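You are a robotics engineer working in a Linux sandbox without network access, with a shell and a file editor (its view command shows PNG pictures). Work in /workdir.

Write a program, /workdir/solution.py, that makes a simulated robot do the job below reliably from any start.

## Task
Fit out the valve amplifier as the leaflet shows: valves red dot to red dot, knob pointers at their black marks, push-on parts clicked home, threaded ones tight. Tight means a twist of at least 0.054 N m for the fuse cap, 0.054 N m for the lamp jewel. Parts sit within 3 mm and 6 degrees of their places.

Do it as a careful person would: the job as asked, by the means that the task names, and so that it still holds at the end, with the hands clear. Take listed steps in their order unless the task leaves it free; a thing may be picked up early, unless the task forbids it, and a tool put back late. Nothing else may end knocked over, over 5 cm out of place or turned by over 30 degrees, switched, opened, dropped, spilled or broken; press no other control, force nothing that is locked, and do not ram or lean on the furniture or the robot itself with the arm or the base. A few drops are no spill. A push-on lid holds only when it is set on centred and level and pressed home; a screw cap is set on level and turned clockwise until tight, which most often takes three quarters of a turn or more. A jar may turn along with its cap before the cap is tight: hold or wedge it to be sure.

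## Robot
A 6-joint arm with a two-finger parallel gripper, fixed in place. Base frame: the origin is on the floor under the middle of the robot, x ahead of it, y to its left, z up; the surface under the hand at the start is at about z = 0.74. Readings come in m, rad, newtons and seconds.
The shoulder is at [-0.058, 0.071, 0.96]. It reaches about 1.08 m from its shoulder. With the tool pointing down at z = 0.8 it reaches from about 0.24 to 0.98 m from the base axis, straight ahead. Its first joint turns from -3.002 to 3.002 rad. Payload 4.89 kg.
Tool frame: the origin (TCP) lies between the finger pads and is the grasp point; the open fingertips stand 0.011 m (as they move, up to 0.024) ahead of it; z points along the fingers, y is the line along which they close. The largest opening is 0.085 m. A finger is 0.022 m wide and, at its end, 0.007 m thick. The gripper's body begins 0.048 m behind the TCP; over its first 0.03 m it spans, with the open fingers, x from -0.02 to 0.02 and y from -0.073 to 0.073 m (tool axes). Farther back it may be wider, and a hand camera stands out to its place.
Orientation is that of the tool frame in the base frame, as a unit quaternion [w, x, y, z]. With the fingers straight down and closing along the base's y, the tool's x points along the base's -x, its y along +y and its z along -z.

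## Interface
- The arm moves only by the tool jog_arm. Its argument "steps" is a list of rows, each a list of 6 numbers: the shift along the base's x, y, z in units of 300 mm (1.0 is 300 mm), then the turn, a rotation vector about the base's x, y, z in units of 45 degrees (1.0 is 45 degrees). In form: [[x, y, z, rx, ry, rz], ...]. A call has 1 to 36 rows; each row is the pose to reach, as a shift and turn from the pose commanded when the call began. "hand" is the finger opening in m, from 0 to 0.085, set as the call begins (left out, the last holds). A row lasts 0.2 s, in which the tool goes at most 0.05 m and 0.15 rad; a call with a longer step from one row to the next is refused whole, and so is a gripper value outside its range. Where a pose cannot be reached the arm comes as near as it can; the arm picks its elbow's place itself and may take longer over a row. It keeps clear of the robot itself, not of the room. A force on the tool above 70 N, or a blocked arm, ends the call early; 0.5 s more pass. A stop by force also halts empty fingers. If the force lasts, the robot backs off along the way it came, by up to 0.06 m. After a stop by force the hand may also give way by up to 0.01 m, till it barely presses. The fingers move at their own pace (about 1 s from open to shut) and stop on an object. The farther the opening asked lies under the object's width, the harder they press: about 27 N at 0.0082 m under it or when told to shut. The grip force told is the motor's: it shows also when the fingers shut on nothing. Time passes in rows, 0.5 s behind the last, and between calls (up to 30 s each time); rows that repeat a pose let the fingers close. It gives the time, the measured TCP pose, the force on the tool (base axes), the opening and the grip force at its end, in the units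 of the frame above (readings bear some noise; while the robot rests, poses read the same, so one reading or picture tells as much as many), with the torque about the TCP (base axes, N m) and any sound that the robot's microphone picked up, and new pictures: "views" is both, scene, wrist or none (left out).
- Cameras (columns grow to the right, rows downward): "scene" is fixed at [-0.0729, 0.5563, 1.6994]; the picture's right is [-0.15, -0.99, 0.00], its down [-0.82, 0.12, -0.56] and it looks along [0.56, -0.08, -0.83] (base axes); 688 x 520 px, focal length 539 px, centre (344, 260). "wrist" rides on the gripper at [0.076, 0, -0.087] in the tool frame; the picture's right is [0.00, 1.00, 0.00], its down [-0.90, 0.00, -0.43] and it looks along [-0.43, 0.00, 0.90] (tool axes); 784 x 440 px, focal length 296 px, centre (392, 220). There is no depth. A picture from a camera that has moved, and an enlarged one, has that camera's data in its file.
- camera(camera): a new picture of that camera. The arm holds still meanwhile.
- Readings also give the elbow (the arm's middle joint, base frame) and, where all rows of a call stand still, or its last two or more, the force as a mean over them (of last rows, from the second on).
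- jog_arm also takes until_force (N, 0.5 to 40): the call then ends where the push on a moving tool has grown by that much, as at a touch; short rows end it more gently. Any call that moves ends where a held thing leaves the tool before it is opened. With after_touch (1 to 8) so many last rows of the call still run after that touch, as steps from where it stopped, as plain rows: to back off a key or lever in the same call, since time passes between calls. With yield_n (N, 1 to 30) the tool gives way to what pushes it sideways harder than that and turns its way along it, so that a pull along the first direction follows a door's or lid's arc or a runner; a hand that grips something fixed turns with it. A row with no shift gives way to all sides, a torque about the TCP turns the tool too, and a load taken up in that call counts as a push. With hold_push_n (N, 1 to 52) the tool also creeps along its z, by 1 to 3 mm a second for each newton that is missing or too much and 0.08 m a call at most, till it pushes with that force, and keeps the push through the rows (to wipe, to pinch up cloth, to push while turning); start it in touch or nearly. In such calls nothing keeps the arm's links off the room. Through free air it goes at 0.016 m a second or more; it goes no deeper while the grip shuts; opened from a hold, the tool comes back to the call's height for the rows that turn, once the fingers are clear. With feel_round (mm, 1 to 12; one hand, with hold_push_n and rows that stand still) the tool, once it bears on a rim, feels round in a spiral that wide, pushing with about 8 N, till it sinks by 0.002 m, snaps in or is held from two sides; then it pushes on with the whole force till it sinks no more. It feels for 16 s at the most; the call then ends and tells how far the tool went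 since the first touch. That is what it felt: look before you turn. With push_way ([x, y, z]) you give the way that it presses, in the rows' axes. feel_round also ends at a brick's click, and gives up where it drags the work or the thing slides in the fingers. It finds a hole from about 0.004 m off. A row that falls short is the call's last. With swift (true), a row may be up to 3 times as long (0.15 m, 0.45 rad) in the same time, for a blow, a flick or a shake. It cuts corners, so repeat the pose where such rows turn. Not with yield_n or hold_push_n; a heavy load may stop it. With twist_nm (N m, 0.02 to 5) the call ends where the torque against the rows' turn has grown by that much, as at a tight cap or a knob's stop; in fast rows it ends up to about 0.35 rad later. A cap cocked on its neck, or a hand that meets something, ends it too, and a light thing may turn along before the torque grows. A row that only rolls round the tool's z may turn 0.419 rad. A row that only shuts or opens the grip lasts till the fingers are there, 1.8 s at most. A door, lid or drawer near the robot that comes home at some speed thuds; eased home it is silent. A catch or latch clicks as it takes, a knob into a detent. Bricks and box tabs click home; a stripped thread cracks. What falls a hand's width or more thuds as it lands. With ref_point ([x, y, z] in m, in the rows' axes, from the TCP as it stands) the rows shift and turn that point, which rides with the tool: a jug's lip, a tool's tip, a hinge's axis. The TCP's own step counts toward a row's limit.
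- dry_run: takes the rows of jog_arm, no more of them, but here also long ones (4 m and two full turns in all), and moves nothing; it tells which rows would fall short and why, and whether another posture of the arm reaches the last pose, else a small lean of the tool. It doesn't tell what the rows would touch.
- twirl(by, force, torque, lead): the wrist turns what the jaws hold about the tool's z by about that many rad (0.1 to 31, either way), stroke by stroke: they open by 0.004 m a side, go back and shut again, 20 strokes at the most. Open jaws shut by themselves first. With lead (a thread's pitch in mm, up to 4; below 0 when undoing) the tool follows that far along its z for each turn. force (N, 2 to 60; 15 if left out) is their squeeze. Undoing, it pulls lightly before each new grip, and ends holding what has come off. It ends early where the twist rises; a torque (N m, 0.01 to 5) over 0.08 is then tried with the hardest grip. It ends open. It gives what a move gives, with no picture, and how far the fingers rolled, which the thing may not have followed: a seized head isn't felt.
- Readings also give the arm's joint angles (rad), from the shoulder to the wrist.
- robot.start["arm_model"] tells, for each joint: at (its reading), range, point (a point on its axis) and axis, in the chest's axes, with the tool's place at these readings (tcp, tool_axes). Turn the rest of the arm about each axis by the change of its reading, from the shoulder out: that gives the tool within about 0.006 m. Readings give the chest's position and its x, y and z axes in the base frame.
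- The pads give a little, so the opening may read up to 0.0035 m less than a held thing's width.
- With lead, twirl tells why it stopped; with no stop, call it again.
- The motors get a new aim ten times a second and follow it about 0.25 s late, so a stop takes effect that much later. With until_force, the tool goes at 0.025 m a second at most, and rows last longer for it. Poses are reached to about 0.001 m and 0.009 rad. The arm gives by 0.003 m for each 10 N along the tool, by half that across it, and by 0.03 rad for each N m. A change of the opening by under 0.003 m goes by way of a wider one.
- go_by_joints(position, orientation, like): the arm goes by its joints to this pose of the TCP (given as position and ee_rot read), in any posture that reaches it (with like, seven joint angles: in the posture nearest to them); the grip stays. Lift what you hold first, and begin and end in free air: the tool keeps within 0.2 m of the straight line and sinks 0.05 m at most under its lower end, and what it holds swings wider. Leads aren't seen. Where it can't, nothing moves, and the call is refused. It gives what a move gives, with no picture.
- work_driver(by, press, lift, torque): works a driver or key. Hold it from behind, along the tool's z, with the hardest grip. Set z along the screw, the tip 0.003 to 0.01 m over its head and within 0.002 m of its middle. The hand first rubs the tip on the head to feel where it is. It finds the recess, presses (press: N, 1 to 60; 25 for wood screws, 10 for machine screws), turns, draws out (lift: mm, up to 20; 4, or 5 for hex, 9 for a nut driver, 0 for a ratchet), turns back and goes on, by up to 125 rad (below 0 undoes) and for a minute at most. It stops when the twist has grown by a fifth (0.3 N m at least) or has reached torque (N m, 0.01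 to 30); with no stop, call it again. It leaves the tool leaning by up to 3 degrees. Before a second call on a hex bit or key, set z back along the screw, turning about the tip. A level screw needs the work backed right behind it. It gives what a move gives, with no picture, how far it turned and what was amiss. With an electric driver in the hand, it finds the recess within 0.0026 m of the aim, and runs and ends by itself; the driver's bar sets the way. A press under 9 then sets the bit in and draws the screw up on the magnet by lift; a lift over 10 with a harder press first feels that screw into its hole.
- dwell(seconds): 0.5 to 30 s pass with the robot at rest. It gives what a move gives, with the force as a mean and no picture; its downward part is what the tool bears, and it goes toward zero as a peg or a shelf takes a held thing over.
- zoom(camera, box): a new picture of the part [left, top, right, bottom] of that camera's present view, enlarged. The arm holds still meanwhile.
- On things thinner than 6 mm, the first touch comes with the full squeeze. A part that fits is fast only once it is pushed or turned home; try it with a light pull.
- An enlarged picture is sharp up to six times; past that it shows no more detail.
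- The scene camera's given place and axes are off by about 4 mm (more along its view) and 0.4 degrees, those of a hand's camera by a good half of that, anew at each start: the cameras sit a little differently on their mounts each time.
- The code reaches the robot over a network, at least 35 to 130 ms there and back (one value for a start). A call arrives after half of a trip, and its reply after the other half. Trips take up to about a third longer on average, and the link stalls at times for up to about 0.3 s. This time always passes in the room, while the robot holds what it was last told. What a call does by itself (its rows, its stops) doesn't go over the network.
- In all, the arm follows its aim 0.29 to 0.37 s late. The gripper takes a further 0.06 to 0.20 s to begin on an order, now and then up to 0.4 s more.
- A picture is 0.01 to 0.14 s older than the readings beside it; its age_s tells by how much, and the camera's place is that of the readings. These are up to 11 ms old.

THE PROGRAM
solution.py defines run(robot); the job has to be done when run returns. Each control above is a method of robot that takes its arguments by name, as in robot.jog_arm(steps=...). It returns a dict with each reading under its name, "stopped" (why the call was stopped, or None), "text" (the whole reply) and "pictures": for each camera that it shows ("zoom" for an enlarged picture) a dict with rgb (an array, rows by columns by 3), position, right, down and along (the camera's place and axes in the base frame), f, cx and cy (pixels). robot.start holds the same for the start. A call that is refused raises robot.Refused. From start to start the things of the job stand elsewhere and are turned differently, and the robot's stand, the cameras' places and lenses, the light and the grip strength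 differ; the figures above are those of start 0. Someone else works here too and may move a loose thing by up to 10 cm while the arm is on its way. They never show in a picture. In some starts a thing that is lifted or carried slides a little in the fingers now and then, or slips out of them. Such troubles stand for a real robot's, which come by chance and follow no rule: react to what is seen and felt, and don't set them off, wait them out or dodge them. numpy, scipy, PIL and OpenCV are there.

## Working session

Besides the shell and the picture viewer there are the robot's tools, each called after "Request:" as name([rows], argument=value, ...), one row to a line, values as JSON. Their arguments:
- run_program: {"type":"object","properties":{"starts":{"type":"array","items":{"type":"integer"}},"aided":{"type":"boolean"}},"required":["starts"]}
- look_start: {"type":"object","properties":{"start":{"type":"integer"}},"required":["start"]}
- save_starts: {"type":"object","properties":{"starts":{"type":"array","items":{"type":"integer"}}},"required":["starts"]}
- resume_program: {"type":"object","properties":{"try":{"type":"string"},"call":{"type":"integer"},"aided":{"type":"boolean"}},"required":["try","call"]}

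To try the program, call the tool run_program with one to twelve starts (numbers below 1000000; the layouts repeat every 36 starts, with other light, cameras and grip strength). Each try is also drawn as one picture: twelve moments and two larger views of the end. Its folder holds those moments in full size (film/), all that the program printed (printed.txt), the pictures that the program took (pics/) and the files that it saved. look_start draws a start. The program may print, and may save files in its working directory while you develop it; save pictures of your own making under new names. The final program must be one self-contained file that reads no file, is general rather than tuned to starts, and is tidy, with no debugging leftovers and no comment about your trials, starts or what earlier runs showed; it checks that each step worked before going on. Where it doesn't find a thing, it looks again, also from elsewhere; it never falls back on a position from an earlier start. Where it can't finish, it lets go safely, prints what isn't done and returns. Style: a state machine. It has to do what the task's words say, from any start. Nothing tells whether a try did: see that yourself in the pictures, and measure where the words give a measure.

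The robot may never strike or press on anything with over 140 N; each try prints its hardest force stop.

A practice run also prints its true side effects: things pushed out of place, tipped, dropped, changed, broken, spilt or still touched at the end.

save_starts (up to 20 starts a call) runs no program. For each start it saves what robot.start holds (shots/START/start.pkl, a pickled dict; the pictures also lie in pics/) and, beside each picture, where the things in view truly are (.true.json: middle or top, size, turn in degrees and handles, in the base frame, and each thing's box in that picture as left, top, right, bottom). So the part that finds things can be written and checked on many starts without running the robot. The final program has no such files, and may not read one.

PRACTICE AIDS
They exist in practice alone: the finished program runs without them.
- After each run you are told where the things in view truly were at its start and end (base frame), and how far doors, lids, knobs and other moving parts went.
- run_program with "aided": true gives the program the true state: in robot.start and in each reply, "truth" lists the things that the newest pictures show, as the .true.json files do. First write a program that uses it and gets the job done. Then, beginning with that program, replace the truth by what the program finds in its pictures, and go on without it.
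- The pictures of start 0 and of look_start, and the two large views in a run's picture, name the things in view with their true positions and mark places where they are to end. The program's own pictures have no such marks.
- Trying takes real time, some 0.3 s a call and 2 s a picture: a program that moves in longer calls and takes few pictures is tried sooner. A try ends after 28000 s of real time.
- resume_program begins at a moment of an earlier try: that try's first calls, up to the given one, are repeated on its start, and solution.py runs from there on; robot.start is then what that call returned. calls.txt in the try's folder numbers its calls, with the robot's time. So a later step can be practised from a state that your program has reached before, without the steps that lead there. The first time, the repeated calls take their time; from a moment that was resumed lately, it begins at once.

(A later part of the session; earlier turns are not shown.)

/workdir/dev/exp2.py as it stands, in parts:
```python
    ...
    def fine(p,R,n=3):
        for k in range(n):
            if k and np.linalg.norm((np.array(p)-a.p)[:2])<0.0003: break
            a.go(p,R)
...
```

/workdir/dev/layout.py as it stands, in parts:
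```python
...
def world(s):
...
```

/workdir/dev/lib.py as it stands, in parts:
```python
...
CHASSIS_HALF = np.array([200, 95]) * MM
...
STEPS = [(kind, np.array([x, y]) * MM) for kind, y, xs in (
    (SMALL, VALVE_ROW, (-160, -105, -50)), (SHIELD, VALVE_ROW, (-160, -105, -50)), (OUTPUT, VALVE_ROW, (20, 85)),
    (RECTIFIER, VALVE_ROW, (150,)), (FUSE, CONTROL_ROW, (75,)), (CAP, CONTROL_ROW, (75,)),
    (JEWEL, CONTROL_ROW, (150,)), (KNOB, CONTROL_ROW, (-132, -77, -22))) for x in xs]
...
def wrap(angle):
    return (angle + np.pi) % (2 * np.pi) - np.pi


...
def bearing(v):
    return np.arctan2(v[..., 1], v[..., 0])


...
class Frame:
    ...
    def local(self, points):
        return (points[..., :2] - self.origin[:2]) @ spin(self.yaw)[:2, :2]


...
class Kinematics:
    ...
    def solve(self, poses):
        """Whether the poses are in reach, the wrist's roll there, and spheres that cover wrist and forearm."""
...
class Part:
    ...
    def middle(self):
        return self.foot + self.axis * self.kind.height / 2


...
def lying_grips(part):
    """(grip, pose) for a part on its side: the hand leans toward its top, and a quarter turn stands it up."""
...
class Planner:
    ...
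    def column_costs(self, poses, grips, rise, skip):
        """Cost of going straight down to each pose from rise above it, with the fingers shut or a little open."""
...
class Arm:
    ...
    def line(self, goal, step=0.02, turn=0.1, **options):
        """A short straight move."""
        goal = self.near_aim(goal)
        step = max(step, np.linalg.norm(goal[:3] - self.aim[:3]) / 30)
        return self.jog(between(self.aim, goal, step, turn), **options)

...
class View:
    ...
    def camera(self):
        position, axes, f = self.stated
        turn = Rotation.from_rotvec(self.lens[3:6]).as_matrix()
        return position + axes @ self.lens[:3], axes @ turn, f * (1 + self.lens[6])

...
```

```bash
cd /workdir; cat dev/build.sh dev/rec.py dev/expB.py dev/load.py dev/sub.py dev/ana.py; ls runs; cat dev/layout.py dev/plan_test.py
```

```text
#!/bin/bash
# build.sh [extra files...] : concatenates dev/src/*.py (+ extras) into solution.py
cd /workdir; cat dev/src/[0-8]*.py "$@" > solution.py; python3 -m py_compile solution.py && wc -l solution.py


# ================================================= DEV ONLY =========================================================
import pickle, time, traceback
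LOG = open('log.txt', 'w')
def L(*a):
    print(*[np.round(x, 4).tolist() if isinstance(x, (np.ndarray, np.floating, float)) else x for x in a], file=LOG, flush=True)
KINDS = {k.name: k for k in (SMALL, SHIELD, OUTPUT, RECTIFIER, FUSE, CAP, JEWEL, KNOB)}
def extra(r):
    skip = ('time', 'position', 'ee_rot', 'force', 'ft_torque', 'grip_width', 'gripper_force', 'joint angles', 'elbow', 'chest', 'joints allow', 'mean force', 'stops so far', 'truth')
    return ' | '.join(l.split('; the commanded pose now')[0] for l in r['text'].split('\n') if l and not l.startswith(skip))
BUDGET, T0 = 1700, time.time()
class OutOfTime(Exception): pass
class Rec:
    """Counts calls, keeps the truth and what each picture was for."""
    def __init__(s, robot):
        s.r, s.n, s.start, s.Refused = robot, 0, robot.start, robot.Refused
        s.pics, s.tag, s.truth, s.last, s.t = [], '', robot.start.get('truth', []), robot.start, 0
    def __getattr__(s, name):
        def call(**kw):
            if s.t > BUDGET or s.n > 1800 or time.time() - T0 > 1.1 * BUDGET + 300: raise OutOfTime()
            r = getattr(s.r, name)(**kw); s.n += 1
            if 'position' in r: s.last = r; s.t = r['time']
            if r.get('pictures'):
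                s.truth = r.get('truth', [])
                for k, p in r['pictures'].items():
                    s.pics.append(dict(n=s.n, cam=k, tag=s.tag, truth=s.truth, meta={a: b for a, b in p.items() if a != 'rgb'},
                                       tool={a: s.last[a] for a in ('position', 'ee_rot', 'grip_width')}))
            if name != 'dry_run' and not r.get('pictures') and (r.get('stopped') or extra(r)): L('   call', s.n, 't', s.t, s.tag, extra(r))
            return r
        return call
    def save(s, **more):
        pickle.dump(dict(pics=s.pics, **more), open('rec.pkl', 'wb'))
def part_of(t):
    k = KINDS[t['name']]; c = np.array(t['centre']); y = np.radians(t['yaw'])
    if t['tilt'] > 20: return Part(k, c - heading(y - np.pi / 2) * k.height / 2, heading(y - np.pi / 2))
    foot = np.r_[c[:2], t['foot_top_z'][0]]
    if k is KNOB: foot = foot - 0.0024 * heading(y + np.pi / 2)
    return Part(k, foot, yaw=y)
def seen_things(rec, first=0):
    th = {}
    for p in rec.pics[first:]:
        for t in p['truth']: th[(t['name'], tuple(t['centre']))] = t
    return list(th.values())
class TrueEyes(Eyes):
    def survey(s):
        rec, w = s.robot, s.world; first = len(rec.pics)
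        rec.tag = 'survey' if not w.parts else 'resurvey'
        s.survey_views()
        th = seen_things(rec, 0 if not w.parts else first); L('things', th)
        w.parts = [p for p in w.parts if p.fitted]
        w.holders = [Frame(np.array(t['centre']), np.radians(t['yaw'] + 90)) for t in th if t['name'] == 'valve holder']
        for t in th:
            if t['name'] in KINDS:
                p = part_of(t)
                if not any(q.kind is p.kind and np.linalg.norm((q.foot - p.foot)[:2]) < 0.01 for q in w.parts): w.parts.append(p)
        if not any(p.kind is FUSE for p in w.parts): L('no fuse')
    def true(s, part, at):
        c = [t for t in s.robot.truth if t['name'] == part.kind.name]
        return min(c, key=lambda t: np.linalg.norm(t['centre'] - at)) if c else None
    def measure(s, part):
        rec = s.robot
        for k in range(3):
            top = part.foot + part.axis * part.kind.height if part.upright else part.middle
            s.aim_at(top, 0.2)
            rec.tag = 'close'; s.zoom(top, 0.03 if part.upright else 0.07)
            t = s.true(part, part.middle)
            if t is None or np.linalg.norm(t['centre'] - part.middle) > 0.02: rec.tag = 'near'; s.zoom(top, 0.14)
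            t = s.true(part, part.middle); L('truth', t)
            if t is None: raise Trouble('lost')
            p = part_of(t); moved = np.linalg.norm(p.middle - part.middle)
            part.foot, part.axis, part.yaw = p.foot, p.axis, p.yaw
            if not part.upright:
                rec.tag = 'lying'; v = s.zoom(top, 0.07); ends = np.array([[part.middle + sg * part.axis * (part.kind.height / 2 - d) + side * np.cross(UP, part.axis) for d in np.linspace(0.012, 0.03, 9) for side in (-0.005, 0, 0.005)] for sg in (-1, 1)])
                c = v.sample(ends).mean(1); L('lying ends', c)
                if part.kind is RECTIFIER and c[1, 0] / c[1, 2] > c[0, 0] / c[0, 2]: part.foot, part.axis = part.foot + part.axis * part.kind.height, -part.axis
            if moved < 0.004: break
            L('MOVED', moved)
        if True:
            s.aim_at(top, 0.19, UP + 0.5 * heading(s.arm.aim[3] + np.pi)); rec.tag = 'oblique'; s.zoom(part.middle, 0.02 + part.kind.height / 4)
    def snap(s, part, tag, held=None):
        a = s.arm; s.robot.tag = tag
        if part is None: return
        if tag == 'trouble': s.picture(); L('after trouble', s.robot.truth)
        s.zoom(a.position + a.axes[:, 2] * (0.05 if tag == 'before' else 0.02), 0.04, rows=440)
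        t = s.true(part, a.position)
        if t:
            c = a.axes.T @ (np.array(t['centre']) - a.position)
            L('snap', tag, 'in tool', np.round(c * 1000, 1), 'relyaw', round(np.degrees(wrap(np.radians(t['yaw']) - a.pose[3]))), 'tilt', t['tilt'], t['foot_top_z'], 'w', a.width, t['centre'])
        else: L('snap', tag, 'not seen')
    def verify(s, part):
        top = part.foot + UP * part.kind.height; w = s.world
        s.aim_at(top, 0.2)
        s.robot.tag = 'fitted'; s.zoom(top, 0.03)
        t = s.true(part, part.middle)
        if t: L('FITTED', part.kind.name, np.round((part_of(t).foot - part.foot) * 1000, 1), round(np.degrees(wrap(np.radians(t['yaw']) - w.chassis.yaw))), t['tilt'])
        s.aim_at(top, 0.2, UP + 0.5 * heading(w.chassis.yaw - np.pi / 2)); s.robot.tag = 'fitted2'; s.zoom(part.middle, 0.05)
        L('chassis', [(t['centre'], t['yaw']) for t in s.robot.truth if 'chassis' in t['name']])
def run(robot):
    rec = Rec(robot); job = Job(rec, TrueEyes); world = job.world
    try: job.run()
    except Exception:
        L(traceback.format_exc()); print(traceback.format_exc()[-300:])
    rec.save(lens=job.eyes.lens, chassis=world.chassis and (world.chassis.origin, world.chassis.yaw), table=world.table and (world.table.origin, world.table.yaw, world.table_half), base=world.kinematics.shoulder)
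import glob,pickle,numpy as np,cv2,sys,os,types,json
src=''.join(open(f).read() for f in sorted(glob.glob('/workdir/dev/src/[0-8]*.py')))
open('/workdir/dev/lib.py','w').write(src) if not os.path.exists('/workdir/dev/lib.py') or open('/workdir/dev/lib.py').read()!=src else None
from lib import *
KINDS={k.name:k for k in (SMALL,SHIELD,OUTPUT,RECTIFIER,FUSE,CAP,JEWEL,KNOB)}
class Run:
        s.path=path; s.d=pickle.load(open(path+'/rec.pkl','rb')); s.lens=np.array(s.d['lens'])
        files=[f for f in sorted(glob.glob(path+'/pics/*.png'),key=lambda f:int(os.path.basename(f).split('_')[0])) if not os.path.basename(f).startswith('000_')]
        s.pics=s.d['pics']
        assert len(files)==len(s.pics),(path,len(files),len(s.pics))
        for p,f in zip(s.pics,files): p['file']=f
        if s.d.get('table'): s.table=Frame(*s.d['table'][:2]); s.half=s.d['table'][2]
        if s.d.get('chassis'): s.chassis=Frame(*s.d['chassis'])
        s.base=s.d['base']
        s.f0=[p['meta']['f'] for p in s.pics if p['cam']=='wrist'][0]
    def view(s,p,rows=View.FREE_ROWS):
        m=dict(p['meta'],rgb=cv2.imread(p['file'])[...,::-1])
        v=View(m,s.lens,int(m['cy']+(rows-220)*m['f']/s.f0)); v.rec=p
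        return v
    def views(s,tag,**k): return [s.view(p,**k) for p in s.pics if p['tag']==tag]
    def things(s,tags=('overview','calib','survey')):
        th={}
        for p in s.pics:
            if p['tag'] in tags:
                for t in p['truth']: th[(t['name'],tuple(t['centre']))]=t
        return list(th.values())
def runs(pat): return [Run(os.path.dirname(f)) for f in sorted(glob.glob(f'/workdir/runs/{pat}/rec.pkl'))]
def draw(v,im,pts,col=(0,255,0),closed=True):
    cv2.polylines(im,[np.int32(np.clip(v.pixels(pts)-0.5,-3000,3000)*16)],closed,col,1,cv2.LINE_AA,4)
def sheet(ims,cols,out='/workdir/view/a.png',scale=1):
    ims=[cv2.resize(np.uint8(np.clip(np.nan_to_num(i),0,255)),None,fx=scale,fy=scale,interpolation=cv2.INTER_AREA) for i in ims]
    ims=[np.dstack([i]*3) if i.ndim==2 else i for i in ims]
    H=max(i.shape[0] for i in ims);W=max(i.shape[1] for i in ims)
    M=np.zeros(((len(ims)+cols-1)//cols*H,cols*W,3),np.uint8)
    for k,i in enumerate(ims): M[k//cols*H:k//cols*H+i.shape[0],k%cols*W:k%cols*W+i.shape[1]]=i
    cv2.imwrite(out,M[...,::-1])
def sub(f,*pairs):
    f='/workdir/dev/'+f; s=open(f).read()
    for a,b in zip(pairs[::2],pairs[1::2]):
        assert a in s,(f,a); s=s.replace(a,b)
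    open(f,'w').write(s)
def cut(f,a,b,new):
    f='/workdir/dev/'+f; s=open(f).read(); i=s.index(a); j=s.index(b,i) if b else len(s)
    open(f,'w').write(s[:i]+new+s[j:])
import glob,re,sys,numpy as np
for f in sorted(glob.glob(f'runs/{sys.argv[1]}/log.txt')):
    print('==',f.split('/')[1]); name=None; g=None
    for l in open(f):
        if l.startswith('STATE'): name=' '.join(l.split()[2:4])
        m=re.match(r'snap (\w+) in tool (\[.*?\]) relyaw (-?\d+) tilt (\d+)',l)
        if m:
            v=(np.array(eval(m[2])),int(m[3]),int(m[4]))
            if m[1]=='gripped': g=v
            if m[1]=='carried' and g:
                d=v[0]-g[0]; dy=(v[1]-g[1]+180)%360-180
                if abs(d).max()>1.5 or abs(dy)>2 or (abs(v[2]-g[2])>1 and g[2]<45): print('  slide',name,d.round(1),dy,g[2],v[2])
        if 'not seen' in l and 'carried' in l: print('  ',name,l.strip())
        if l.startswith('MOVED') or l.startswith('  felt') : print('  ',name,l.strip())
        if l.startswith('TROUBLE') and 'could not get' not in l: print('  ',name,l.strip())
        if l.startswith('FITTED'):
            m=re.match(r'FITTED (.*) (\[.*\]) (-?\d+) (\d+)',l); d=np.array(eval(m[2]))
            keyed=any(k in m[1] for k in('small','output','rect','knob'))
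            if abs(d[:2]).max()>1.6 or (abs(d[2])>1.2 and 'cap' not in m[1] and 'jewel' not in m[1]) or (keyed and abs(int(m[3]))>2) or int(m[4])>1: print('  ',l.strip())
002_start1
005_start4
006_start10
007_start10
007_start12
007_start27
007_start28
008_start10
009_start10
009_start12
010_start12
011_start43
011_start69
012_start43
012_start49
012_start67
012_start69
013_start46
013_start48
013_start69
014_start109
014_start112
014_start115
014_start116
014_start117
014_start121
014_start123
014_start125
014_start130
014_start138
014_start140
014_start142
import json,pickle,numpy as np,sys
sys.path.insert(0,'/workdir')
from solution import *
TABLES=pickle.load(open('/workdir/dev/tables.pkl','rb'))
KINDS={k.name:k for k in (SMALL,SHIELD,OUTPUT,RECTIFIER,FUSE,CAP,JEWEL,KNOB)}
def things(s):
    th={}
    for c in ('scene','wrist'):
        for t in json.load(open(f'/workdir/shots/{s}/pics/000_{c}.true.json'))['things']:
            th[(t['name'],tuple(t['centre']))]=t
    return list(th.values())
def part_of(t):
    k=KINDS[t['name']]; c=np.array(t['centre']); y=np.radians(t['yaw'])
    if t['tilt']>20: return Part(k,c-heading(y-np.pi/2)*k.height/2,heading(y-np.pi/2))
    foot=np.r_[c[:2],t['foot_top_z'][0]]
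    if k is KNOB: foot=foot-0.0024*heading(y+np.pi/2)
    return Part(k,foot,yaw=y)
def world(s):
    st=pickle.load(open(f'/workdir/shots/{s}/start.pkl','rb'))
    w=World(Kinematics(st)); cx,cy,_,_,ang=TABLES[s]
    yaw=np.radians(round(ang/45)*45)
    if heading(yaw)[:2]@[cx-0.06,cy]<0: yaw+=np.pi
    w.table=Frame(np.array([cx,cy,0.74]),yaw); w.table_half=np.array([0.3,0.55])
    w.easel=Frame(w.table.world((0.18,0.27),0.74),yaw)
    for t in things(s):
        c=np.array(t['centre']); y=np.radians(t['yaw'])
        if t['name']=='amplifier chassis': w.chassis=Frame(c,y)
        elif t['name']=='valve holder': w.holders.append(Frame(c,y+np.pi/2))
        elif t['name']=='leaflet': w.easel=Frame(c,y+np.pi/2)
        else: w.parts.append(part_of(t))
    return w
from layout import *
import time
for s in map(int,sys.argv[1:]):
    w=world(s); P=Planner(w); out=[]; t0=time.time()
    for kind,xy in STEPS:
        seat=w.chassis.world(xy,DECK_Z+kind.seat)
        c=[p for p in w.parts if p.kind is kind and not p.fitted and p.upright]
        under=[p for p in w.parts if p.fitted and np.linalg.norm((p.foot-seat)[:2])<0.005]
        g=grips_for(kind)
        pc=P.place_costs(kind,g,seat,w.chassis.yaw,under)
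        tag=kind.name.split()[0][:2]+kind.name.split()[1][:1]
        if not np.isfinite(pc).any(): out.append(tag+':NOPLACE')
        if c:
            p=c[0]; r=P.direct(p,seat,w.chassis.yaw,under)
            if r is None:
                out.append(tag+(':stage' if np.isfinite(P.pick_costs(p,g,p.yaw)).any() else ':NOPICK(%.2f %s %d)'%(np.linalg.norm(p.foot[:2]-[0.06,0]),np.round(w.table.local(p.foot),2),np.degrees(wrap(p.yaw-w.table.yaw)))))
            elif r[0].tilt or r[0].offset: out.append(tag+':%d'%round(np.degrees(r[0].tilt))+('L' if r[0].offset else ''))
            w.parts.remove(p)
        w.parts.append(Part(kind,seat,yaw=w.chassis.yaw,fitted=True))
    print(s,'%.1fs'%(time.time()-t0),np.round(w.table.local(w.chassis.origin),2),round(np.degrees(wrap(w.chassis.yaw-w.table.yaw))),' '.join(out))
```

```bash
cd /workdir; grep -v -E "^(things|after trouble|chassis|truth|snap|  steer|STATE)" runs/014_start109/log.txt | cut -c1-260 | head -150
```

```text
plan enter tilt 0.0 width 0.021 [0.836, -0.205, 0.7887, 1.3614, 0.0] [0.7211, -0.3525, 0.8]
gripped [-0.6, 0.0, -0.2484] 0.0207 [0.1, -0.08, 0.11]
  probe [0.4812, 0.3638, -1.5021] [-0.06, 0.1, -0.17]
  press [0.1352, -0.2462, 11.7985] [-0.03, -2.91, 0.01] False
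   call 67 t 117.7 press heard: snap
  press [0.362, -1.0098, 0.9988] [-3.36, -1.96, 14.54] True
FITTED small valve [-0.1, -1.5, 0.0] 5 0
plan enter tilt 0.0 width 0.021 [0.705, -0.121, 0.7887, 0.733, 0.0] [0.6802, -0.3893, 0.8]
gripped [0.4, 0.3, -0.0484] 0.0205 [-0.15, 0.01, 0.28]
  probe [0.429, 0.1391, -1.302] [0.08, 0.0, -0.13]
  press [0.4614, -0.2311, 11.4981] [-0.98, -1.98, -0.14] False
   call 96 t 168.9 press heard: snap
  press [-0.0088, -0.9637, 0.2986] [-3.97, -0.16, 13.34] True
FITTED small valve [-0.2, -0.7, 0.0] -1 0
plan enter tilt 0.0 width 0.021 [0.829, -0.155, 0.7887, -2.8449, 0.0] [0.6393, -0.4261, 0.8]
gripped [-0.4, -0.1, 0.0516] 0.0208 [-0.14, -0.32, -0.08]
  probe [0.6577, 0.1265, -1.4948] [0.14, 0.02, -0.28]
  press [0.0014, -0.5995, 12.6036] [-1.29, -1.28, 2.71] False
   call 123 t 216.1 press heard: snap
  press [-0.2898, -1.3344, -0.0968] [-5.16, 0.52, 13.5] True
FITTED small valve [0.7, -0.9, 0.0] 0 0
plan enter tilt 0.0 width 0.029 [0.638, -0.205, 0.7912, 0.2443, 0.0] [0.7211, -0.3525, 0.802]
gripped [-0.6, 0.1, 0.1711] 0.0285 [-0.04, -0.18, -0.11]
  probe [0.0446, 0.5422, -1.8022] [-0.12, 0.01, 0.11]
   call 147 t 256.2 press stopped in row 15: the force on the tool changed by as much as was asked
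  press [-0.7554, 0.2422, 20.0978] [0.2, 0.0, 0.22] False
   call 149 t 260.2 press stopped in row 9: the force on the tool changed by as much as was asked
  press [-0.7554, 0.3422, 20.0978] [0.23, -0.26, 0.12] False
   call 151 t 264.2 press stopped in row 9: the force on the tool changed by as much as was asked
  press [-0.8554, 0.3422, 20.0978] [0.12, -0.02, 0.41] False
   call 153 t 268.4 press stopped in row 10: the force on the tool changed by as much as was asked
  press [-0.7851, 0.3142, 20.1] [0.1, -0.43, 0.47] False
   call 155 t 272.7 press stopped in row 10: the force on the tool changed by as much as was asked
  press [-0.7981, 0.6144, 20.0984] [0.02, 0.01, 0.54] False
   call 157 t 277.1 press stopped in row 10: the force on the tool changed by as much as was asked
  press [-0.7981, 0.6144, 20.0984] [0.16, -0.15, 0.38] False
FITTED valve shield [-0.1, -1.5, 1.0] 69 0
plan enter tilt 0.0 width 0.029 [0.758, -0.079, 0.7912, -2.0246, 0.0] [0.6802, -0.3893, 0.802]
gripped [-0.3, 0.1, 0.0711] 0.0285 [-0.46, -0.14, -0.01]
  probe [-0.5076, 0.19, -2.0936] [0.12, 0.15, 0.03]
   call 181 t 317.3 press stopped in row 15: the force on the tool changed by as much as was asked
  press [-0.4076, 0.29, 19.8064] [0.1, -0.12, 0.43] False
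   call 183 t 321.3 press stopped in row 9: the force on the tool changed by as much as was asked
  press [-0.4146, 0.1877, 19.807] [-0.08, -0.3, 0.26] False
   call 185 t 325.3 press stopped in row 9: the force on the tool changed by as much as was asked
  press [-0.4076, 0.39, 19.8064] [0.13, -0.08, 0.47] False
   call 187 t 329.5 press stopped in row 10: the force on the tool changed by as much as was asked
  press [-0.4076, 0.39, 19.8064] [0.11, -0.14, 0.5] False
   call 189 t 333.8 press stopped in row 10: the force on the tool changed by as much as was asked
  press [-0.4146, 0.3877, 19.807] [-0.2, -0.41, 0.39] False
   call 191 t 338.1 press stopped in row 10: the force on the tool changed by as much as was asked
  press [-0.3123, 0.3807, 19.8065] [-0.12, -0.07, 0.68] False
FITTED valve shield [-0.2, -1.7, 1.0] 131 0
plan enter tilt 0.0 width 0.029 [0.891, -0.138, 0.7912, -0.0698, 0.0] [0.6393, -0.4261, 0.802]
gripped [0.6, 0.4, -0.2289] 0.029 [-0.22, 0.16, 0.16]
  probe [0.2555, 0.1459, -1.2028] [-0.27, -0.16, -0.24]
  press [0.1598, -0.3907, 12.1968] [-0.16, -0.45, -0.22] False
   call 216 t 385.9 press heard: snap
  press [0.0922, -0.8493, 0.0965] [-0.04, -0.96, 9.95] True
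FITTED valve shield [-0.3, -0.9, 0.0] 1 0
plan enter tilt 0.0 width 0.0284 [0.4, -0.611, 0.8133, -1.6581, 0.0] [0.5873, -0.4729, 0.799]
gripped [0.4, 0.0, -0.2779] 0.0285 [-0.08, 0.06, 0.14]
  probe [-0.2142, -0.5874, -0.3998] [-0.22, 0.19, -0.32]
   call 240 t 426.9 press heard: snap
  press [0.1218, -1.2733, -0.0003] [0.51, -0.73, 10.13] True
FITTED output valve [-0.3, -1.1, 0.0] 0 0
plan enter tilt 0.0 width 0.0284 [0.475, -0.728, 0.8073, 0.8901, 0.0] [0.539, -0.5164, 0.799]
gripped [0.0, -0.3, 0.2221] 0.0285 [-0.15, 0.01, 0.05]
  probe [-0.0624, -0.7203, -0.898] [-0.06, -1.43, 1.25]
   call 264 t 469.1 press heard: snap | stopped in row 22: the force on the tool changed by as much as was asked
  press [0.0262, -1.2221, 0.4024] [1.93, -3.19, 0.35] True
FITTED output valve [0.0, -0.6, 0.0] 0 0
lying ends [[96.20079803466797, 56.93130111694336, 40.9556999206543], [69.456298828125, 70.7291030883789, 66.58290100097656]]
plan set_down tilt 45.0 width 0.031 [0.2977, -0.5039, 0.7671, -2.8798, -0.7854] [0.3693, -0.4279, 0.74]
gripped [0.2259, -0.0704, 1.0203] 0.0314 [-0.24, 0.38, 0.26]
   call 289 t 512.5 set_down stopped in row 13: the force on the tool changed by as much as was asked
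set down [0.7325, -0.4852, -0.4633] [1.3, 0.3, 0.9]
plan enter tilt 0.0 width 0.031 [0.371, -0.428, 0.8211, 2.2864, 0.0] [0.4907, -0.5598, 0.799]
gripped [-0.4, 0.1, 0.0462] 0.0318 [0.05, 0.0, 0.29]
  probe [-0.4086, -0.13, -0.3978] [-0.36, -0.94, 1.08]
   call 309 t 555.8 press heard: snap | stopped in row 22: the force on the tool changed by as much as was asked
  press [-0.538, -1.0339, 0.5035] [-0.47, -3.85, 0.03] True
FITTED rectifier valve [0.3, -1.2, 0.0] 0 0
plan enter tilt 0.0 width 0.0063 [0.867, -0.319, 0.792, -2.234, 0.0] [0.5064, -0.4652, 0.798]
gripped [0.3, 0.1, 0.7348] 0.0063 [-0.08, 0.27, -0.08]
  probe [-0.0472, 0.1604, 0.0995] [0.96, -2.06, 4.11]
   call 333 t 600.2 enter the tool went since the first touch: [-0.0002, -0.001, -0.021] | stopped in row 3: it sank and bears again, or is held from two sides; the commanded pose is now the measured one
  felt [-0.3471, 0.2916, -20.889] [0.63, -1.14, 2.17]
  press [0.0543, 0.1268, -0.0922] [-0.47, -0.09, 2.48] False
FITTED glass fuse [0.6, -0.8, 0.0] 29 0
plan enter tilt 8.0 width 0.0175 [0.5493, -0.2586, 0.7722, 0.7505, 0.1396] [0.5064, -0.4652, 0.815]
gripped [-0.4365, -0.3487, -0.4845] 0.0174 [-0.02, 0.07, 0.25]
  probe [-0.3808, 0.22, -2.0929] [0.03, 0.06, 0.24]
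   call 358 t 642.1 press stopped in row 15: the force on the tool changed by as much as was asked
  press [-0.3808, 0.12, 5.1071] [-0.08, -0.1, 0.26] False
   call 360 t 645.3 press stopped in row 5: the force on the tool changed by as much as was asked
  press [0.0615, -0.6719, 4.7863] [0.0, 0.07, 0.09] False
   call 362 t 649.3 press stopped in row 9: the force on the tool changed by as much as was asked
  press [0.088, -1.1397, 0.51] [-0.1, -4.2, -0.36] False
window 0.87 1.56
  stroke 0.87 [1.3479, 1.1511, 31.8] [1.7, -2.8, 0.7] [-0.01, -0.03, -0.02] False
  stroke 3.3 [0.7479, 0.3511, 31.2] [0.3, -3.0, 0.3] [-0.04, 0.15, 0.01] False
  stroke 5.73 [0.5479, 0.2511, 30.9] [-0.3, -2.5, -0.7] [0.04, 0.01, -0.01] False
  stroke 8.16 [1.1479, 0.7511, 31.4] [-0.1, -1.8, 0.2] [-0.08, 0.03, 0.03] False
  stroke 10.59 [0.8479, 0.4511, 30.9] [-1.1, -3.4, -0.1] [0.02, -0.05, 0.03] False
  stroke 13.02 [0.8479, 0.5511, 31.4] [-0.1, -3.4, 0.3] [0.0, -0.01, 0.03] False
  stroke 15.45 [0.6479, 0.3511, 31.0] [-0.9, -2.5, 1.0] [0.02, 0.0, 0.02] False
  stroke 17.88 [0.7479, 0.2511, 31.0] [-0.4, -2.5, 0.9] [-0.03, -0.05, -0.02] False
   call 398 t 748.1 tighten stopped in row 9: the torque grew by the amount asked; the commanded pose is now the measured one
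  stroke 18.8642 [-1.1521, 0.2511, 31.2] [0.1, 0.0, 0.7] [-0.07, -0.01, -0.07] True
  torque 0.031 [0.42, -1.11, 0.42]
  torque 0.1203 [0.12, -0.51, -0.24]
  torque 0.2219 [1.12, -1.63, 0.12]
  torque 0.1331 [0.87, -2.7, 0.15]
  torque 0.051 [0.27, -0.78, -0.08]
  undo -0.1 [0.42, 0.22, -0.03]
  undo -0.0899 [0.15, 0.01, 0.08]
  undo -0.0901 [0.07, 0.18, 0.18]
  undo -0.1104 [0.24, 0.51, 2.42]
  undo -0.1001 [0.18, 0.2, 0.24]
  undo -0.0603 [-0.08, 0.24, 0.12]
FITTED fuse cap [-0.4, -0.8, -3.0] 60 0
plan enter tilt 8.0 width 0.0199 [0.4513, -0.3599, 0.7681, 0.3316, 0.1396] [0.4506, -0.5153, 0.8053]
gripped [-0.0029, 0.1287, -0.4968] 0.02 [-0.16, 0.04, 0.05]
  probe [-0.0245, -0.2942, -1.6019] [0.01, 0.06, -0.28]
   call 440 t 808.1 press stopped in row 6: the force on the tool changed by as much as was asked
  press [-0.2245, -0.4942, 1.1981] [0.07, -0.26, 0.12] False
   call 442 t 811.4 press stopped in row 4: the force on the tool changed by as much as was asked
  press [-0.2245, -0.4942, 1.1981] [0.26, -0.1, 0.22] False
   call 444 t 814.5 press stopped in row 4: the force on the tool changed by as much as was asked
  press [-0.2245, -0.4942, 1.1981] [0.07, -0.04, 0.25] False
   call 446 t 817.7 press stopped in row 5: the force on the tool changed by as much as was asked
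  press [-0.2245, -0.4942, 1.1981] [-2.18, -1.29, -0.1] False
   call 449 t 822.2 press stopped in row 5: the force on the tool changed by as much as was asked
  press [-0.2245, -0.4942, 1.1981] [0.43, -0.19, 0.22] False
   call 451 t 825.5 press stopped in row 5: the force on the tool changed by as much as was asked
  press [-0.2245, -0.4942, 1.1981] [0.22, -0.02, 0.1] False
window 1.71 0.66
  stroke 1.71 [1.2023, 2.3152, 28.6] [2.7, -3.5, 2.3] [-0.05, -0.02, 0.02] False
  stroke 4.08 [0.9023, 1.9152, 27.5] [0.9, -4.7, 0.0] [0.0, 0.07, 0.06] False
  stroke 6.45 [1.0023, 1.5152, 27.4] [0.4, -4.6, 0.0] [-0.03, 0.06, -0.01] False
  stroke 8.82 [1.0023, 2.1152, 27.1] [3.8, -3.2, -0.1] [0.02, 0.09, 0.01] False
  stroke 11.19 [1.0023, 1.8152, 27.2] [1.1, -4.9, 0.3] [0.03, 0.09, 0.01] False
  stroke 13.56 [0.8023, 1.4152, 26.6] [2.4, -5.0, 0.0] [-0.01, 0.09, 0.0] False
  stroke 15.93 [1.0023, 1.5152, 27.9] [0.6, -4.4, 0.3] [0.03, 0.11, 0.04] False
  stroke 18.3 [0.9023, 1.9152, 27.0] [3.7, -5.1, 0.3] [-0.01, -0.01, 0.03] False
   call 486 t 922.6 tighten stopped in row 5: the torque grew by the amount asked; the commanded pose is now the measured one
  stroke 18.748 [-3.2977, -0.1848, 27.5] [-1.1, 0.3, -0.6] [0.01, 0.03, -0.07] True
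  torque 0.0291 [2.26, 1.48, 0.18]
  torque 0.2181 [-0.12, 0.62, 0.11]
```

```bash
cd /workdir; cat dev/t_find.py dev/t_meas.py dev/t_held.py dev/t_stage.py; sed -n 1,30p dev/t_sheet.py
```

```text
from t_sheet import *
import time
def world_of(r):
    w=World(None); w.table,w.table_half,w.chassis=r.table,r.half,r.chassis
    w.easel=find_easel(r.views('overview')[:3],r.table,r.half); return w
if __name__=='__main__':
  for r in runs(sys.argv[1]):
    w=world_of(r); V=r.views('survey')[:11]; first=[v.rec['n'] for v in V]
    V=[v for v in V if v.rec['n']<first[0]+40]+r.views('calib')
    t0=time.time(); ev=Evidence(V,w); t1=time.time(); w.holders=ev.holders(); t2=time.time()
    spots=level_grid(w.table,w.table_half,3*MM,TABLE_Z).reshape(-1,3)
    P=ev.parts([k for k,_ in STEPS],spots); t3=time.time()
    th={}
    for p in r.pics:
        if p['n']<=first[-1]:
            for t in p['truth']: th[(t['name'],tuple(t['centre']))]=t
    for f in glob.glob(f"/workdir/shots/{int(r.path.split('start')[1])%36}/pics/*.true.json"):
        d=json.load(open(f)); d=d if isinstance(d,list) else d.get('things',d)
        for t in d: th[(t['name'],tuple(t['centre']))]=t
    for p in r.pics:
        for t in p['truth']: th[(t['name'],tuple(t['centre']))]=t
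    th=list(th.values()); s=''; bad=''
    for h in w.holders:
        t=min([t for t in th if t['name']=='valve holder']+[dict(centre=np.zeros(3),yaw=0)],key=lambda t:np.linalg.norm(t['centre']-h.origin)); s+=f" H{np.linalg.norm((t['centre']-h.origin)[:2])*1000:.0f}/{np.degrees(wrap(2*(np.radians(t['yaw']+90)-h.yaw))/2):.0f}"
    for p in P:
        c=[part_of(t) for t in th if t['name']==p.kind.name]; q=min(c,key=lambda q:np.linalg.norm(q.middle-p.middle)) if c else None
        e=np.linalg.norm(q.middle-p.middle)*1000 if q else 999
        s+=f" {p.kind.name.split()[-1][:2] if p.kind not in VALVES else p.kind.name[:2]}{'' if p.upright else '_'}{e:.0f}:{p.dbg[0]/p.dbg[1]*10:.0f}"
        if e>4 or q.upright!=p.upright: bad+=f' BAD {p.kind.name} {p.middle.round(3)} {np.round(p.dbg)}'
    print(r.path[-3:],len(P),f'{t1-t0:.1f} {t2-t1:.1f} {t3-t2:.1f}',s,bad,flush=True)
from t_sheet import *
import time,collections
tag=sys.argv[1]; res=collections.defaultdict(list); rng=np.random.default_rng(0); want=sys.argv[3].split(',') if len(sys.argv)>3 else ['']
ims=[]
for r in runs(sys.argv[2]):
    for v in r.views(tag):
        p=target(v)
        if not p or not p.upright or not any(w in p.kind.name for w in want): continue
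        t0=time.time(); foot,yaw,q=measure_upright(v,p.kind,p.foot+np.r_[rng.uniform(-2,2,2),0]*MM,5*MM); dt=time.time()-t0
        _,_,q0=measure_upright(v,p.kind,p.foot+heading(rng.uniform(0,7))*(p.kind.radius+6*MM),5*MM)
        e=(foot-p.foot)[:2]/MM; dy=np.nan if yaw is None else np.degrees(wrap(yaw-p.yaw))*p.kind.keyed
        ob=np.degrees(np.arccos(unit(v.position-p.foot)[2]))
        res[p.kind.name].append((*e,dy,q,q0,dt,ob))
        if (abs(e).max()>1.3 or not abs(dy)<2.5) and len(ims)<20:
            print(r.path[-3:],v.rec['n'],p.kind.name,e.round(1),round(dy,1),round(q,2),round(ob))
            im=v.rgb.copy()
            for z,pts,_ in OUTLINES[p.kind]:
                for u in v.pixels(Frame(foot,yaw or 0).world(np.c_[pts.real,pts.imag][::3]*MM,foot[2]+z*MM)): cv2.circle(im,tuple(np.int32(u)),1,(0,255,0),-1)
            u=v.pixels(foot+p.kind.height*UP).astype(int); ims.append(np.pad(im,((200,200),(200,200),(0,0)))[u[1]+40:u[1]+360,u[0]+40:u[0]+360])
np.set_printoptions(precision=2,suppress=True,linewidth=200)
for k,x in res.items():
    x=np.array(x); print(f'{k:16s}',len(x),'xy rms',np.sqrt((x[:,:2]**2).mean()).round(2),'max',abs(x[:,:2]).max().round(1),'yaw',np.nanmean(x[:,2]).round(2),np.nanstd(x[:,2]).round(2),np.nanmax(abs(x[:,2])).round(1),np.isnan(x[:,2]).sum(),'q',np.percentile(x[:,3],[0,10,50]),'q0',np.percentile(x[:,4],[50,90,100]),'t',x[:,5].mean().round(2),'ob',np.percentile(x[:,6],[50,100]))
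if ims: sheet(ims,5)
from t_cap import *
rows=[]
for r in runs('014*'):
    b=np.r_[bias[r.path[-3:]],0]*MM; last=None
    for p in r.pics:
        if p['tag'] not in('gripped','carried'): continue
        c=[t for t in p['truth'] if t['name'] in KINDS]
        if not c: continue
        t=min(c,key=lambda t:np.linalg.norm(np.array(t['centre'])-p['tool']['position'])); q=part_of(t)
        if q.kind not in VALVES or not q.upright: continue
        w,x,y,z=p['tool']['ee_rot']; A=Rotation.from_quat([x,y,z,w]).as_matrix(); hy=bearing(A[:,1])-np.pi/2; tilt=np.arctan2(A[:,2]@heading(hy),-A[2,2])
        f=q.foot+b; f=f-A[:,1]*(A[:,1]@(f-p['tool']['position']))
        res=held_yaw(r.view(p,rows=440),q.kind,f,q.yaw+0.05,hy); az=np.degrees(wrap(hy-q.yaw-np.pi/2))
        rows.append((az,r.path[-3:],p['tag'][:4],q.kind.name[:4],round(np.degrees(tilt)),None if res is None else (np.round([np.degrees(wrap(res[0]-q.yaw)),np.degrees(res[1]),*(res[2]/MM),res[3],res[4]],1).tolist())))
for x in sorted(rows,key=lambda x:(x[3],x[0])): print(round(x[0]),*x[1:],end=' | ' if x[2]=='grip' else '\n')
from layout import *
import time
for s in (1,3,6,7,10,11,13,15,17,20,25,32,34,35):
    w=world(s); P=Planner(w)
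    for p in w.parts:
        if not p.upright:
            t0=time.time(); r=next(P.staging(p),None)
            if r is None: print(s,p.kind.name,'NONE'); continue
            g,pick,spot,yaw=r
            f=tool_axes(pick).T@(p.foot-pick[:3]); a=tool_axes(pick).T@p.axis; q=g.pose(spot,yaw)
            print(s,p.kind.name,pick.round(3),q.round(3),(q[:3]+tool_axes(q)@f-spot).round(4),(tool_axes(q)@a).round(3),round(time.time()-t0,1))
from load import *
import sys
def part_of(t):
    k = KINDS[t['name']]; c = np.array(t['centre']); y = np.radians(t['yaw'])
    if t['tilt'] > 20: return Part(k, c - heading(y - np.pi / 2) * k.height / 2, heading(y - np.pi / 2))
    foot = np.r_[c[:2], t['foot_top_z'][0]]
    if k is KNOB: foot = foot - 0.0024 * heading(y + np.pi / 2)
    return Part(k, foot, yaw=y)
def target(v):
    """truth part nearest to the middle of the zoom"""
    ray=v.rays(np.array(v.rgb.shape[1::-1])/2); best=None
    for t in v.rec['truth']:
        if t['name'] in KINDS:
            p=part_of(t); d=min(np.linalg.norm(np.cross(q-v.position,ray)) for q in (p.middle,p.foot+p.axis*p.kind.height))
            if p.kind in (SHIELD,CAP): d-=0.004
            if best is None or d<best[0]: best=(d,p)
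    return best[1] if best and best[0]<0.02 else None
if __name__=='__main__':
    tag=sys.argv[1]; n=int(sys.argv[2]); R=runs('014*'); ims={k:[] for k in KINDS}
    for r in R:
        seen=set()
        for v in r.views(tag):
            p=target(v)
            if p and p.upright and p.kind.name not in seen:
                seen.add(p.kind.name); s=190/max(v.rgb.shape[:2]); ims[p.kind.name].append(cv2.resize(v.rgb,None,fx=s,fy=s,interpolation=cv2.INTER_AREA))
    sheet([ (ims[k]+[np.zeros((5,5,3))]*n)[i] for k in KINDS for i in range(n)],n)
    print(v.rgb.shape, v.camera()[2])
```

```bash
cd /workdir; sed -n 60,76p runs/014_start109/calls.txt | cut -c1-200; python3 dev/ana.py '014*' | cut -c1-150 | grep -v -E "felt|shield \[" | head -90
```

```text
60 102.3 s jog_arm
61 102.4 s zoom
62 104.8 s jog_arm
63 107.9 s jog_arm
64 109.7 s jog_arm
65 111.3 s jog_arm
66 112.3 s jog_arm
67 117.7 s jog_arm
68 119.4 s jog_arm
69 120.4 s jog_arm
70 122.2 s jog_arm
71 124.0 s jog_arm
72 125.5 s jog_arm
73 125.6 s zoom
74 128.2 s jog_arm
75 128.3 s zoom
76 130.6 s jog_arm
== 014_start109
  slide small valve [-0.4  0.7  1.1] 5 0 0
   FITTED small valve [-0.1, -1.5, 0.0] 5 0
  slide rectifier valve [-0.5  0.3  0. ] 62 90 0
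== 014_start112
   fuse cap TROUBLE the fuse cap is not between the fingers
== 014_start115
  slide small valve [ 0.2 -0.1  0. ] 7 0 0
   FITTED small valve [-0.9, 0.0, 0.0] 7 0
  slide small valve [ 1.2 -0.7  2.2] 56 90 2
   valve shield TROUBLE the valve shield met something
== 014_start116
== 014_start117
== 014_start121
  slide small valve [-0.4  0.  -0.5] -5 0 0
   FITTED small valve [0.3, -0.6, 0.0] -6 0
   small valve TROUBLE the fingers met something on the way down
  slide small valve [ 0.2 -0.2  2.5] 0 1 1
   rectifier valve TROUBLE the fingers met something on the way down
   rectifier valve TROUBLE there is no room to grip the rectifier valve
   rectifier valve TROUBLE there is no room to grip the rectifier valve
  slide fuse cap [ 0.6 -0.1 -0.6] 24 0 1
== 014_start123
  slide small valve [ 0.4 -0.2  0.4] -12 0 0
   FITTED small valve [0.1, -0.3, 1.0] -11 0
   fuse cap TROUBLE the fuse cap is not between the fingers
  slide fuse cap [ 1.2  0.3 -0.5] 13 1 1
  slide lamp jewel [-0.2 -0.8  0.6] -6 0 1
  slide pointer knob [-0.5 -0.3 -2.3] 0 0 1
== 014_start125
  slide small valve [-1.   0.2  1.2] 3 0 0
   FITTED small valve [0.1, 0.4, 0.0] 3 0
  slide rectifier valve [ 0.9 -0.2 -1.3] 5 90 1
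  slide glass fuse [-0.1 -0.1  0. ] 25 0 0
== 014_start130
== 014_start138
== 014_start140
  slide small valve [ 0.3 -0.3 -0.2] -16 0 0
   FITTED small valve [-0.7, 0.2, 0.0] -13 0
   rectifier valve TROUBLE there is no room to grip the rectifier valve
   rectifier valve TROUBLE there is no room to grip the rectifier valve
   rectifier valve TROUBLE there is no room to grip the rectifier valve
  slide pointer knob [-0.6  0.4 -2.2] -1 0 0
== 014_start142
  slide output valve [ 1.2 -0.1  2.9] -4 0 0
   FITTED output valve [0.3, 0.3, 0.0] -4 0
```

```bash
cd /workdir; cp solution.py dev/old_solution_014.py; cat > solution.py <<'EOF'
import numpy as np
def show(tag, r):
    t=' | '.join(l[:110] for l in r['text'].split('\n') if l.startswith(('heard','stopped','the tool went')))
    print(tag, np.round(r['position'],4).tolist(), r.get('mean force') or r['force'], r['ft_torque'][2], r['grip_width'], t)
def run(robot):
    J=lambda rows,**k: robot.jog_arm(steps=rows,views='none',**k)
    dz=lambda mm,n,hold=0:[[0,0,mm/300*min(1,(i+1)/n),0,0,0] for i in range(n+hold)]
    show('grip',J([[0]*6],hand=0))
    for k in range(6): show('up',J(dz(2,3,3)))
    show('up',J(dz(14,7,3)))
    show('turn',J([[0,0,0,0,0,-5/45]]*3))
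    show('down',J(dz(-32,32),until_force=3))
    show('feel',J([[0]*6]*3,hold_push_n=14,feel_round=3,push_way=[0,0,-1]))
    show('rest',J([[0]*6]*3))
    show('open',J([[0]*6],hand=0.031))
    show('up',J(dz(60,6,1)))
    robot.camera(camera='wrist')
EOF
```

```text
(no output)
```

Request:
resume_program(try="014_start109", call=70)

```text
start 109: the program ran to its end; ended at 157 s after 15 calls; force stops 0; side effects: none; picture: runs/015_start109/film.png
truly, at the start (base frame, m): amplifier chassis middle [0.608, -0.467, 0.805], turned -138.0 degrees; small valve middle [0.705, -0.121, 0.766], turned -8.0 degrees; valve shield middle [0.891, -0.138, 0.769], turned -4.0 degrees; small valve middle [0.829, -0.155, 0.766], turned -163.0 degrees; valve shield middle [0.638, -0.205, 0.769], turned 14.0 degrees; small valve middle [0.836, -0.205, 0.766], turned 38.0 degrees; valve shield middle [0.758, -0.079, 0.769], turned -116.0 degrees; output valve middle [0.4, -0.611, 0.788], turned -165.0 degrees; output valve middle [0.475, -0.728, 0.782], turned -169.0 degrees; rectifier valve middle [0.331, -0.495, 0.756], turned -75.0 degrees; pointer knob middle [0.213, -0.653, 0.748], turned 26.0 degrees; pointer knob middle [0.31, -0.663, 0.748], turned -17.0 degrees; pointer knob middle [0.419, -0.802, 0.748], turned -125.0 degrees; fuse cap middle [0.551, -0.257, 0.751], turned 43.0 degrees; lamp jewel middle [0.454, -0.359, 0.749], turned 19.0 degrees; valve holder middle [0.808, -0.273, 0.753], turned -128.0 degrees
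truly, at the end (base frame, m): amplifier chassis middle [0.608, -0.467, 0.805], turned -138.0 degrees; glass fuse middle [0.867, -0.319, 0.76], turned -128.0 degrees; small valve middle [0.705, -0.121, 0.766], turned -8.0 degrees; valve shield middle [0.891, -0.138, 0.769], turned -4.0 degrees; small valve middle [0.829, -0.155, 0.766], turned -163.0 degrees; valve shield middle [0.638, -0.205, 0.769], turned 14.0 degrees; small valve middle [0.722, -0.353, 0.826], turned -138.0 degrees; valve shield middle [0.758, -0.079, 0.769], turned -116.0 degrees; output valve middle [0.4, -0.611, 0.788], turned -165.0 degrees; output valve middle [0.475, -0.728, 0.782], turned -169.0 degrees; rectifier valve middle [0.331, -0.495, 0.756], turned -75.0 degrees; pointer knob middle [0.213, -0.653, 0.748], turned 26.0 degrees; pointer knob middle [0.31, -0.663, 0.748], turned -17.0 degrees; pointer knob middle [0.419, -0.802, 0.748], turned -125.0 degrees; fuse cap middle [0.551, -0.257, 0.751], turned 43.0 degrees; lamp jewel middle [0.454, -0.359, 0.749], turned 19.0 degrees
grip [0.7212, -0.3532, 0.8487] [0.02, -0.1, 0.0] 0.07 0.0208 
up [0.7211, -0.3531, 0.8487] [1.56, -1.97, -0.17] 0.04 0.0208 
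up [0.7211, -0.353, 0.8487] [2.63, -3.09, -4.29] 0.0 0.0208 
up [0.7213, -0.3533, 0.8503] [1.1, -1.67, -7.75] 0.04 0.0208 
up [0.7212, -0.353, 0.8562] [-0.24, -0.37, 0.03] -0.01 0.0208 heard: pop
up [0.7209, -0.3526, 0.8571] [0.56, -0.95, 0.0] -0.02 0.0208 
up [0.721, -0.3527, 0.8591] [0.06, -0.09, -0.16] 0.0 0.0208 
up [0.7206, -0.3525, 0.8731] [-0.07, -0.07, 0.0] -0.02 0.0208 
turn [0.7206, -0.3525, 0.873] [-0.06, -0.17, 0.03] -0.02 0.0208 
down [0.7212, -0.353, 0.8545] [0.6, -0.6, 0.0] 0.02 0.0208 stopped in row 22: the force on the tool changed by as much as was asked; the commanded pose now lies on the r
feel [0.7219, -0.352, 0.8488] [0.08, -1.09, 7.41] -0.01 0.0208 the tool went since the first touch: [0.0007, 0.0008, -0.0048] | heard: snap | stopped in row 3: it sank and bears again, or is held from two sides; the commanded pose is now the measured o
rest [0.7219, -0.3521, 0.8488] [-0.05, -0.48, 0.16] 0.02 0.0208 
open [0.7219, -0.352, 0.8488] [-0.16, -0.3, 0.04] 0.01 0.0314 
up [0.7219, -0.3522, 0.9086] [0.3, -0.1, 0.8] 0.01 0.0314
```

```bash
cd /workdir
dev/build.sh; cd dev; cat > t_ly.py <<'EOF'
from layout import *
import cv2
ims=[]
for s in range(36):
    w=world(s); P=Planner(w)
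    order=[k for k,_ in STEPS]
    for p in [p for p in w.parts if not p.upright]:
        w.parts=[q for q in w.parts if q is p or order.index(q.kind)>=order.index(p.kind) and not (q.kind is p.kind)]
        grips,picks=zip(*lying_grips(p)); picks=np.array(picks)
        ok=w.kinematics.solve(picks)[0]
        c=P.column_costs(picks,grips,0.05,(p,))
        print(s,p.kind.name,w.table.local(p.middle).round(3),'r',np.linalg.norm((p.middle-w.kinematics.shoulder)[:2]).round(3),'axis vs radial',round(np.degrees(wrap(bearing(p.axis)-bearing(p.middle-w.kinematics.shoulder)))),'reach',ok.sum(),'clear',np.isfinite(c).sum(),'of',len(c))
        if np.isfinite(c).sum()<4:
            im=np.full((500,500,3),255,np.uint8); px=lambda q:tuple(np.int32(250+(np.array(q)[:2]-p.middle[:2])*[1000,-1000]))
            def box(f,h,c): cv2.polylines(im,[np.array([px(q) for q in f.world(np.array([(-1,-1),(1,-1),(1,1),(-1,1)])*h,0)])],True,c,2)
            box(w.table,w.table_half,(0,0,0)); box(w.chassis,CHASSIS_HALF,(255,0,0)); box(w.easel,w.EASEL_HALF,(0,200,200))
            for h in w.holders: box(h,w.HOLDER_HALF,(0,120,200))
            for q in w.parts: cv2.circle(im,px(q.foot),int(q.kind.radius*1000),(0,0,255),1); cv2.line(im,px(q.foot),px(q.foot+q.axis*q.kind.height),(0,0,255),3)
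            cv2.line(im,px(p.middle),px(w.kinematics.shoulder),(0,200,0),1); cv2.putText(im,str(s),(10,30),0,1,(0,0,0),2); ims.append(im)
cv2.imwrite('/workdir/view/a.png',np.hstack(ims))
EOF
python3 t_ly.py
```

```text
1500 solution.py
1 rectifier valve [-0.209 -0.238] r 0.564 axis vs radial -104 reach 30 clear 24 of 30
3 rectifier valve [-0.191 -0.352] r 0.663 axis vs radial 46 reach 30 clear 24 of 30
6 rectifier valve [-0.229 -0.258] r 0.587 axis vs radial -35 reach 20 clear 11 of 30
7 small valve [-0.062  0.217] r 0.718 axis vs radial -120 reach 30 clear 13 of 30
7 rectifier valve [-0.246 -0.297] r 0.573 axis vs radial -160 reach 30 clear 21 of 30
10 rectifier valve [-0.219 -0.285] r 0.458 axis vs radial -46 reach 23 clear 10 of 30
11 rectifier valve [-0.211 -0.375] r 0.574 axis vs radial -155 reach 30 clear 21 of 30
13 rectifier valve [-0.199 -0.26 ] r 0.661 axis vs radial 114 reach 30 clear 4 of 30
15 rectifier valve [-0.2   -0.334] r 0.767 axis vs radial 176 reach 15 clear 9 of 30
17 rectifier valve [-0.231 -0.308] r 0.686 axis vs radial -22 reach 9 clear 2 of 30
20 rectifier valve [-0.19  -0.345] r 0.565 axis vs radial -130 reach 30 clear 24 of 30
25 rectifier valve [-0.216 -0.241] r 0.611 axis vs radial 77 reach 30 clear 5 of 30
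32 rectifier valve [-0.166 -0.35 ] r 0.653 axis vs radial -38 reach 24 clear 0 of 30
34 rectifier valve [-0.215 -0.199] r 0.589 axis vs radial -165 reach 30 clear 16 of 30
35 rectifier valve [-0.213 -0.327] r 0.504 axis vs radial 13 reach 24 clear 18 of 30
```

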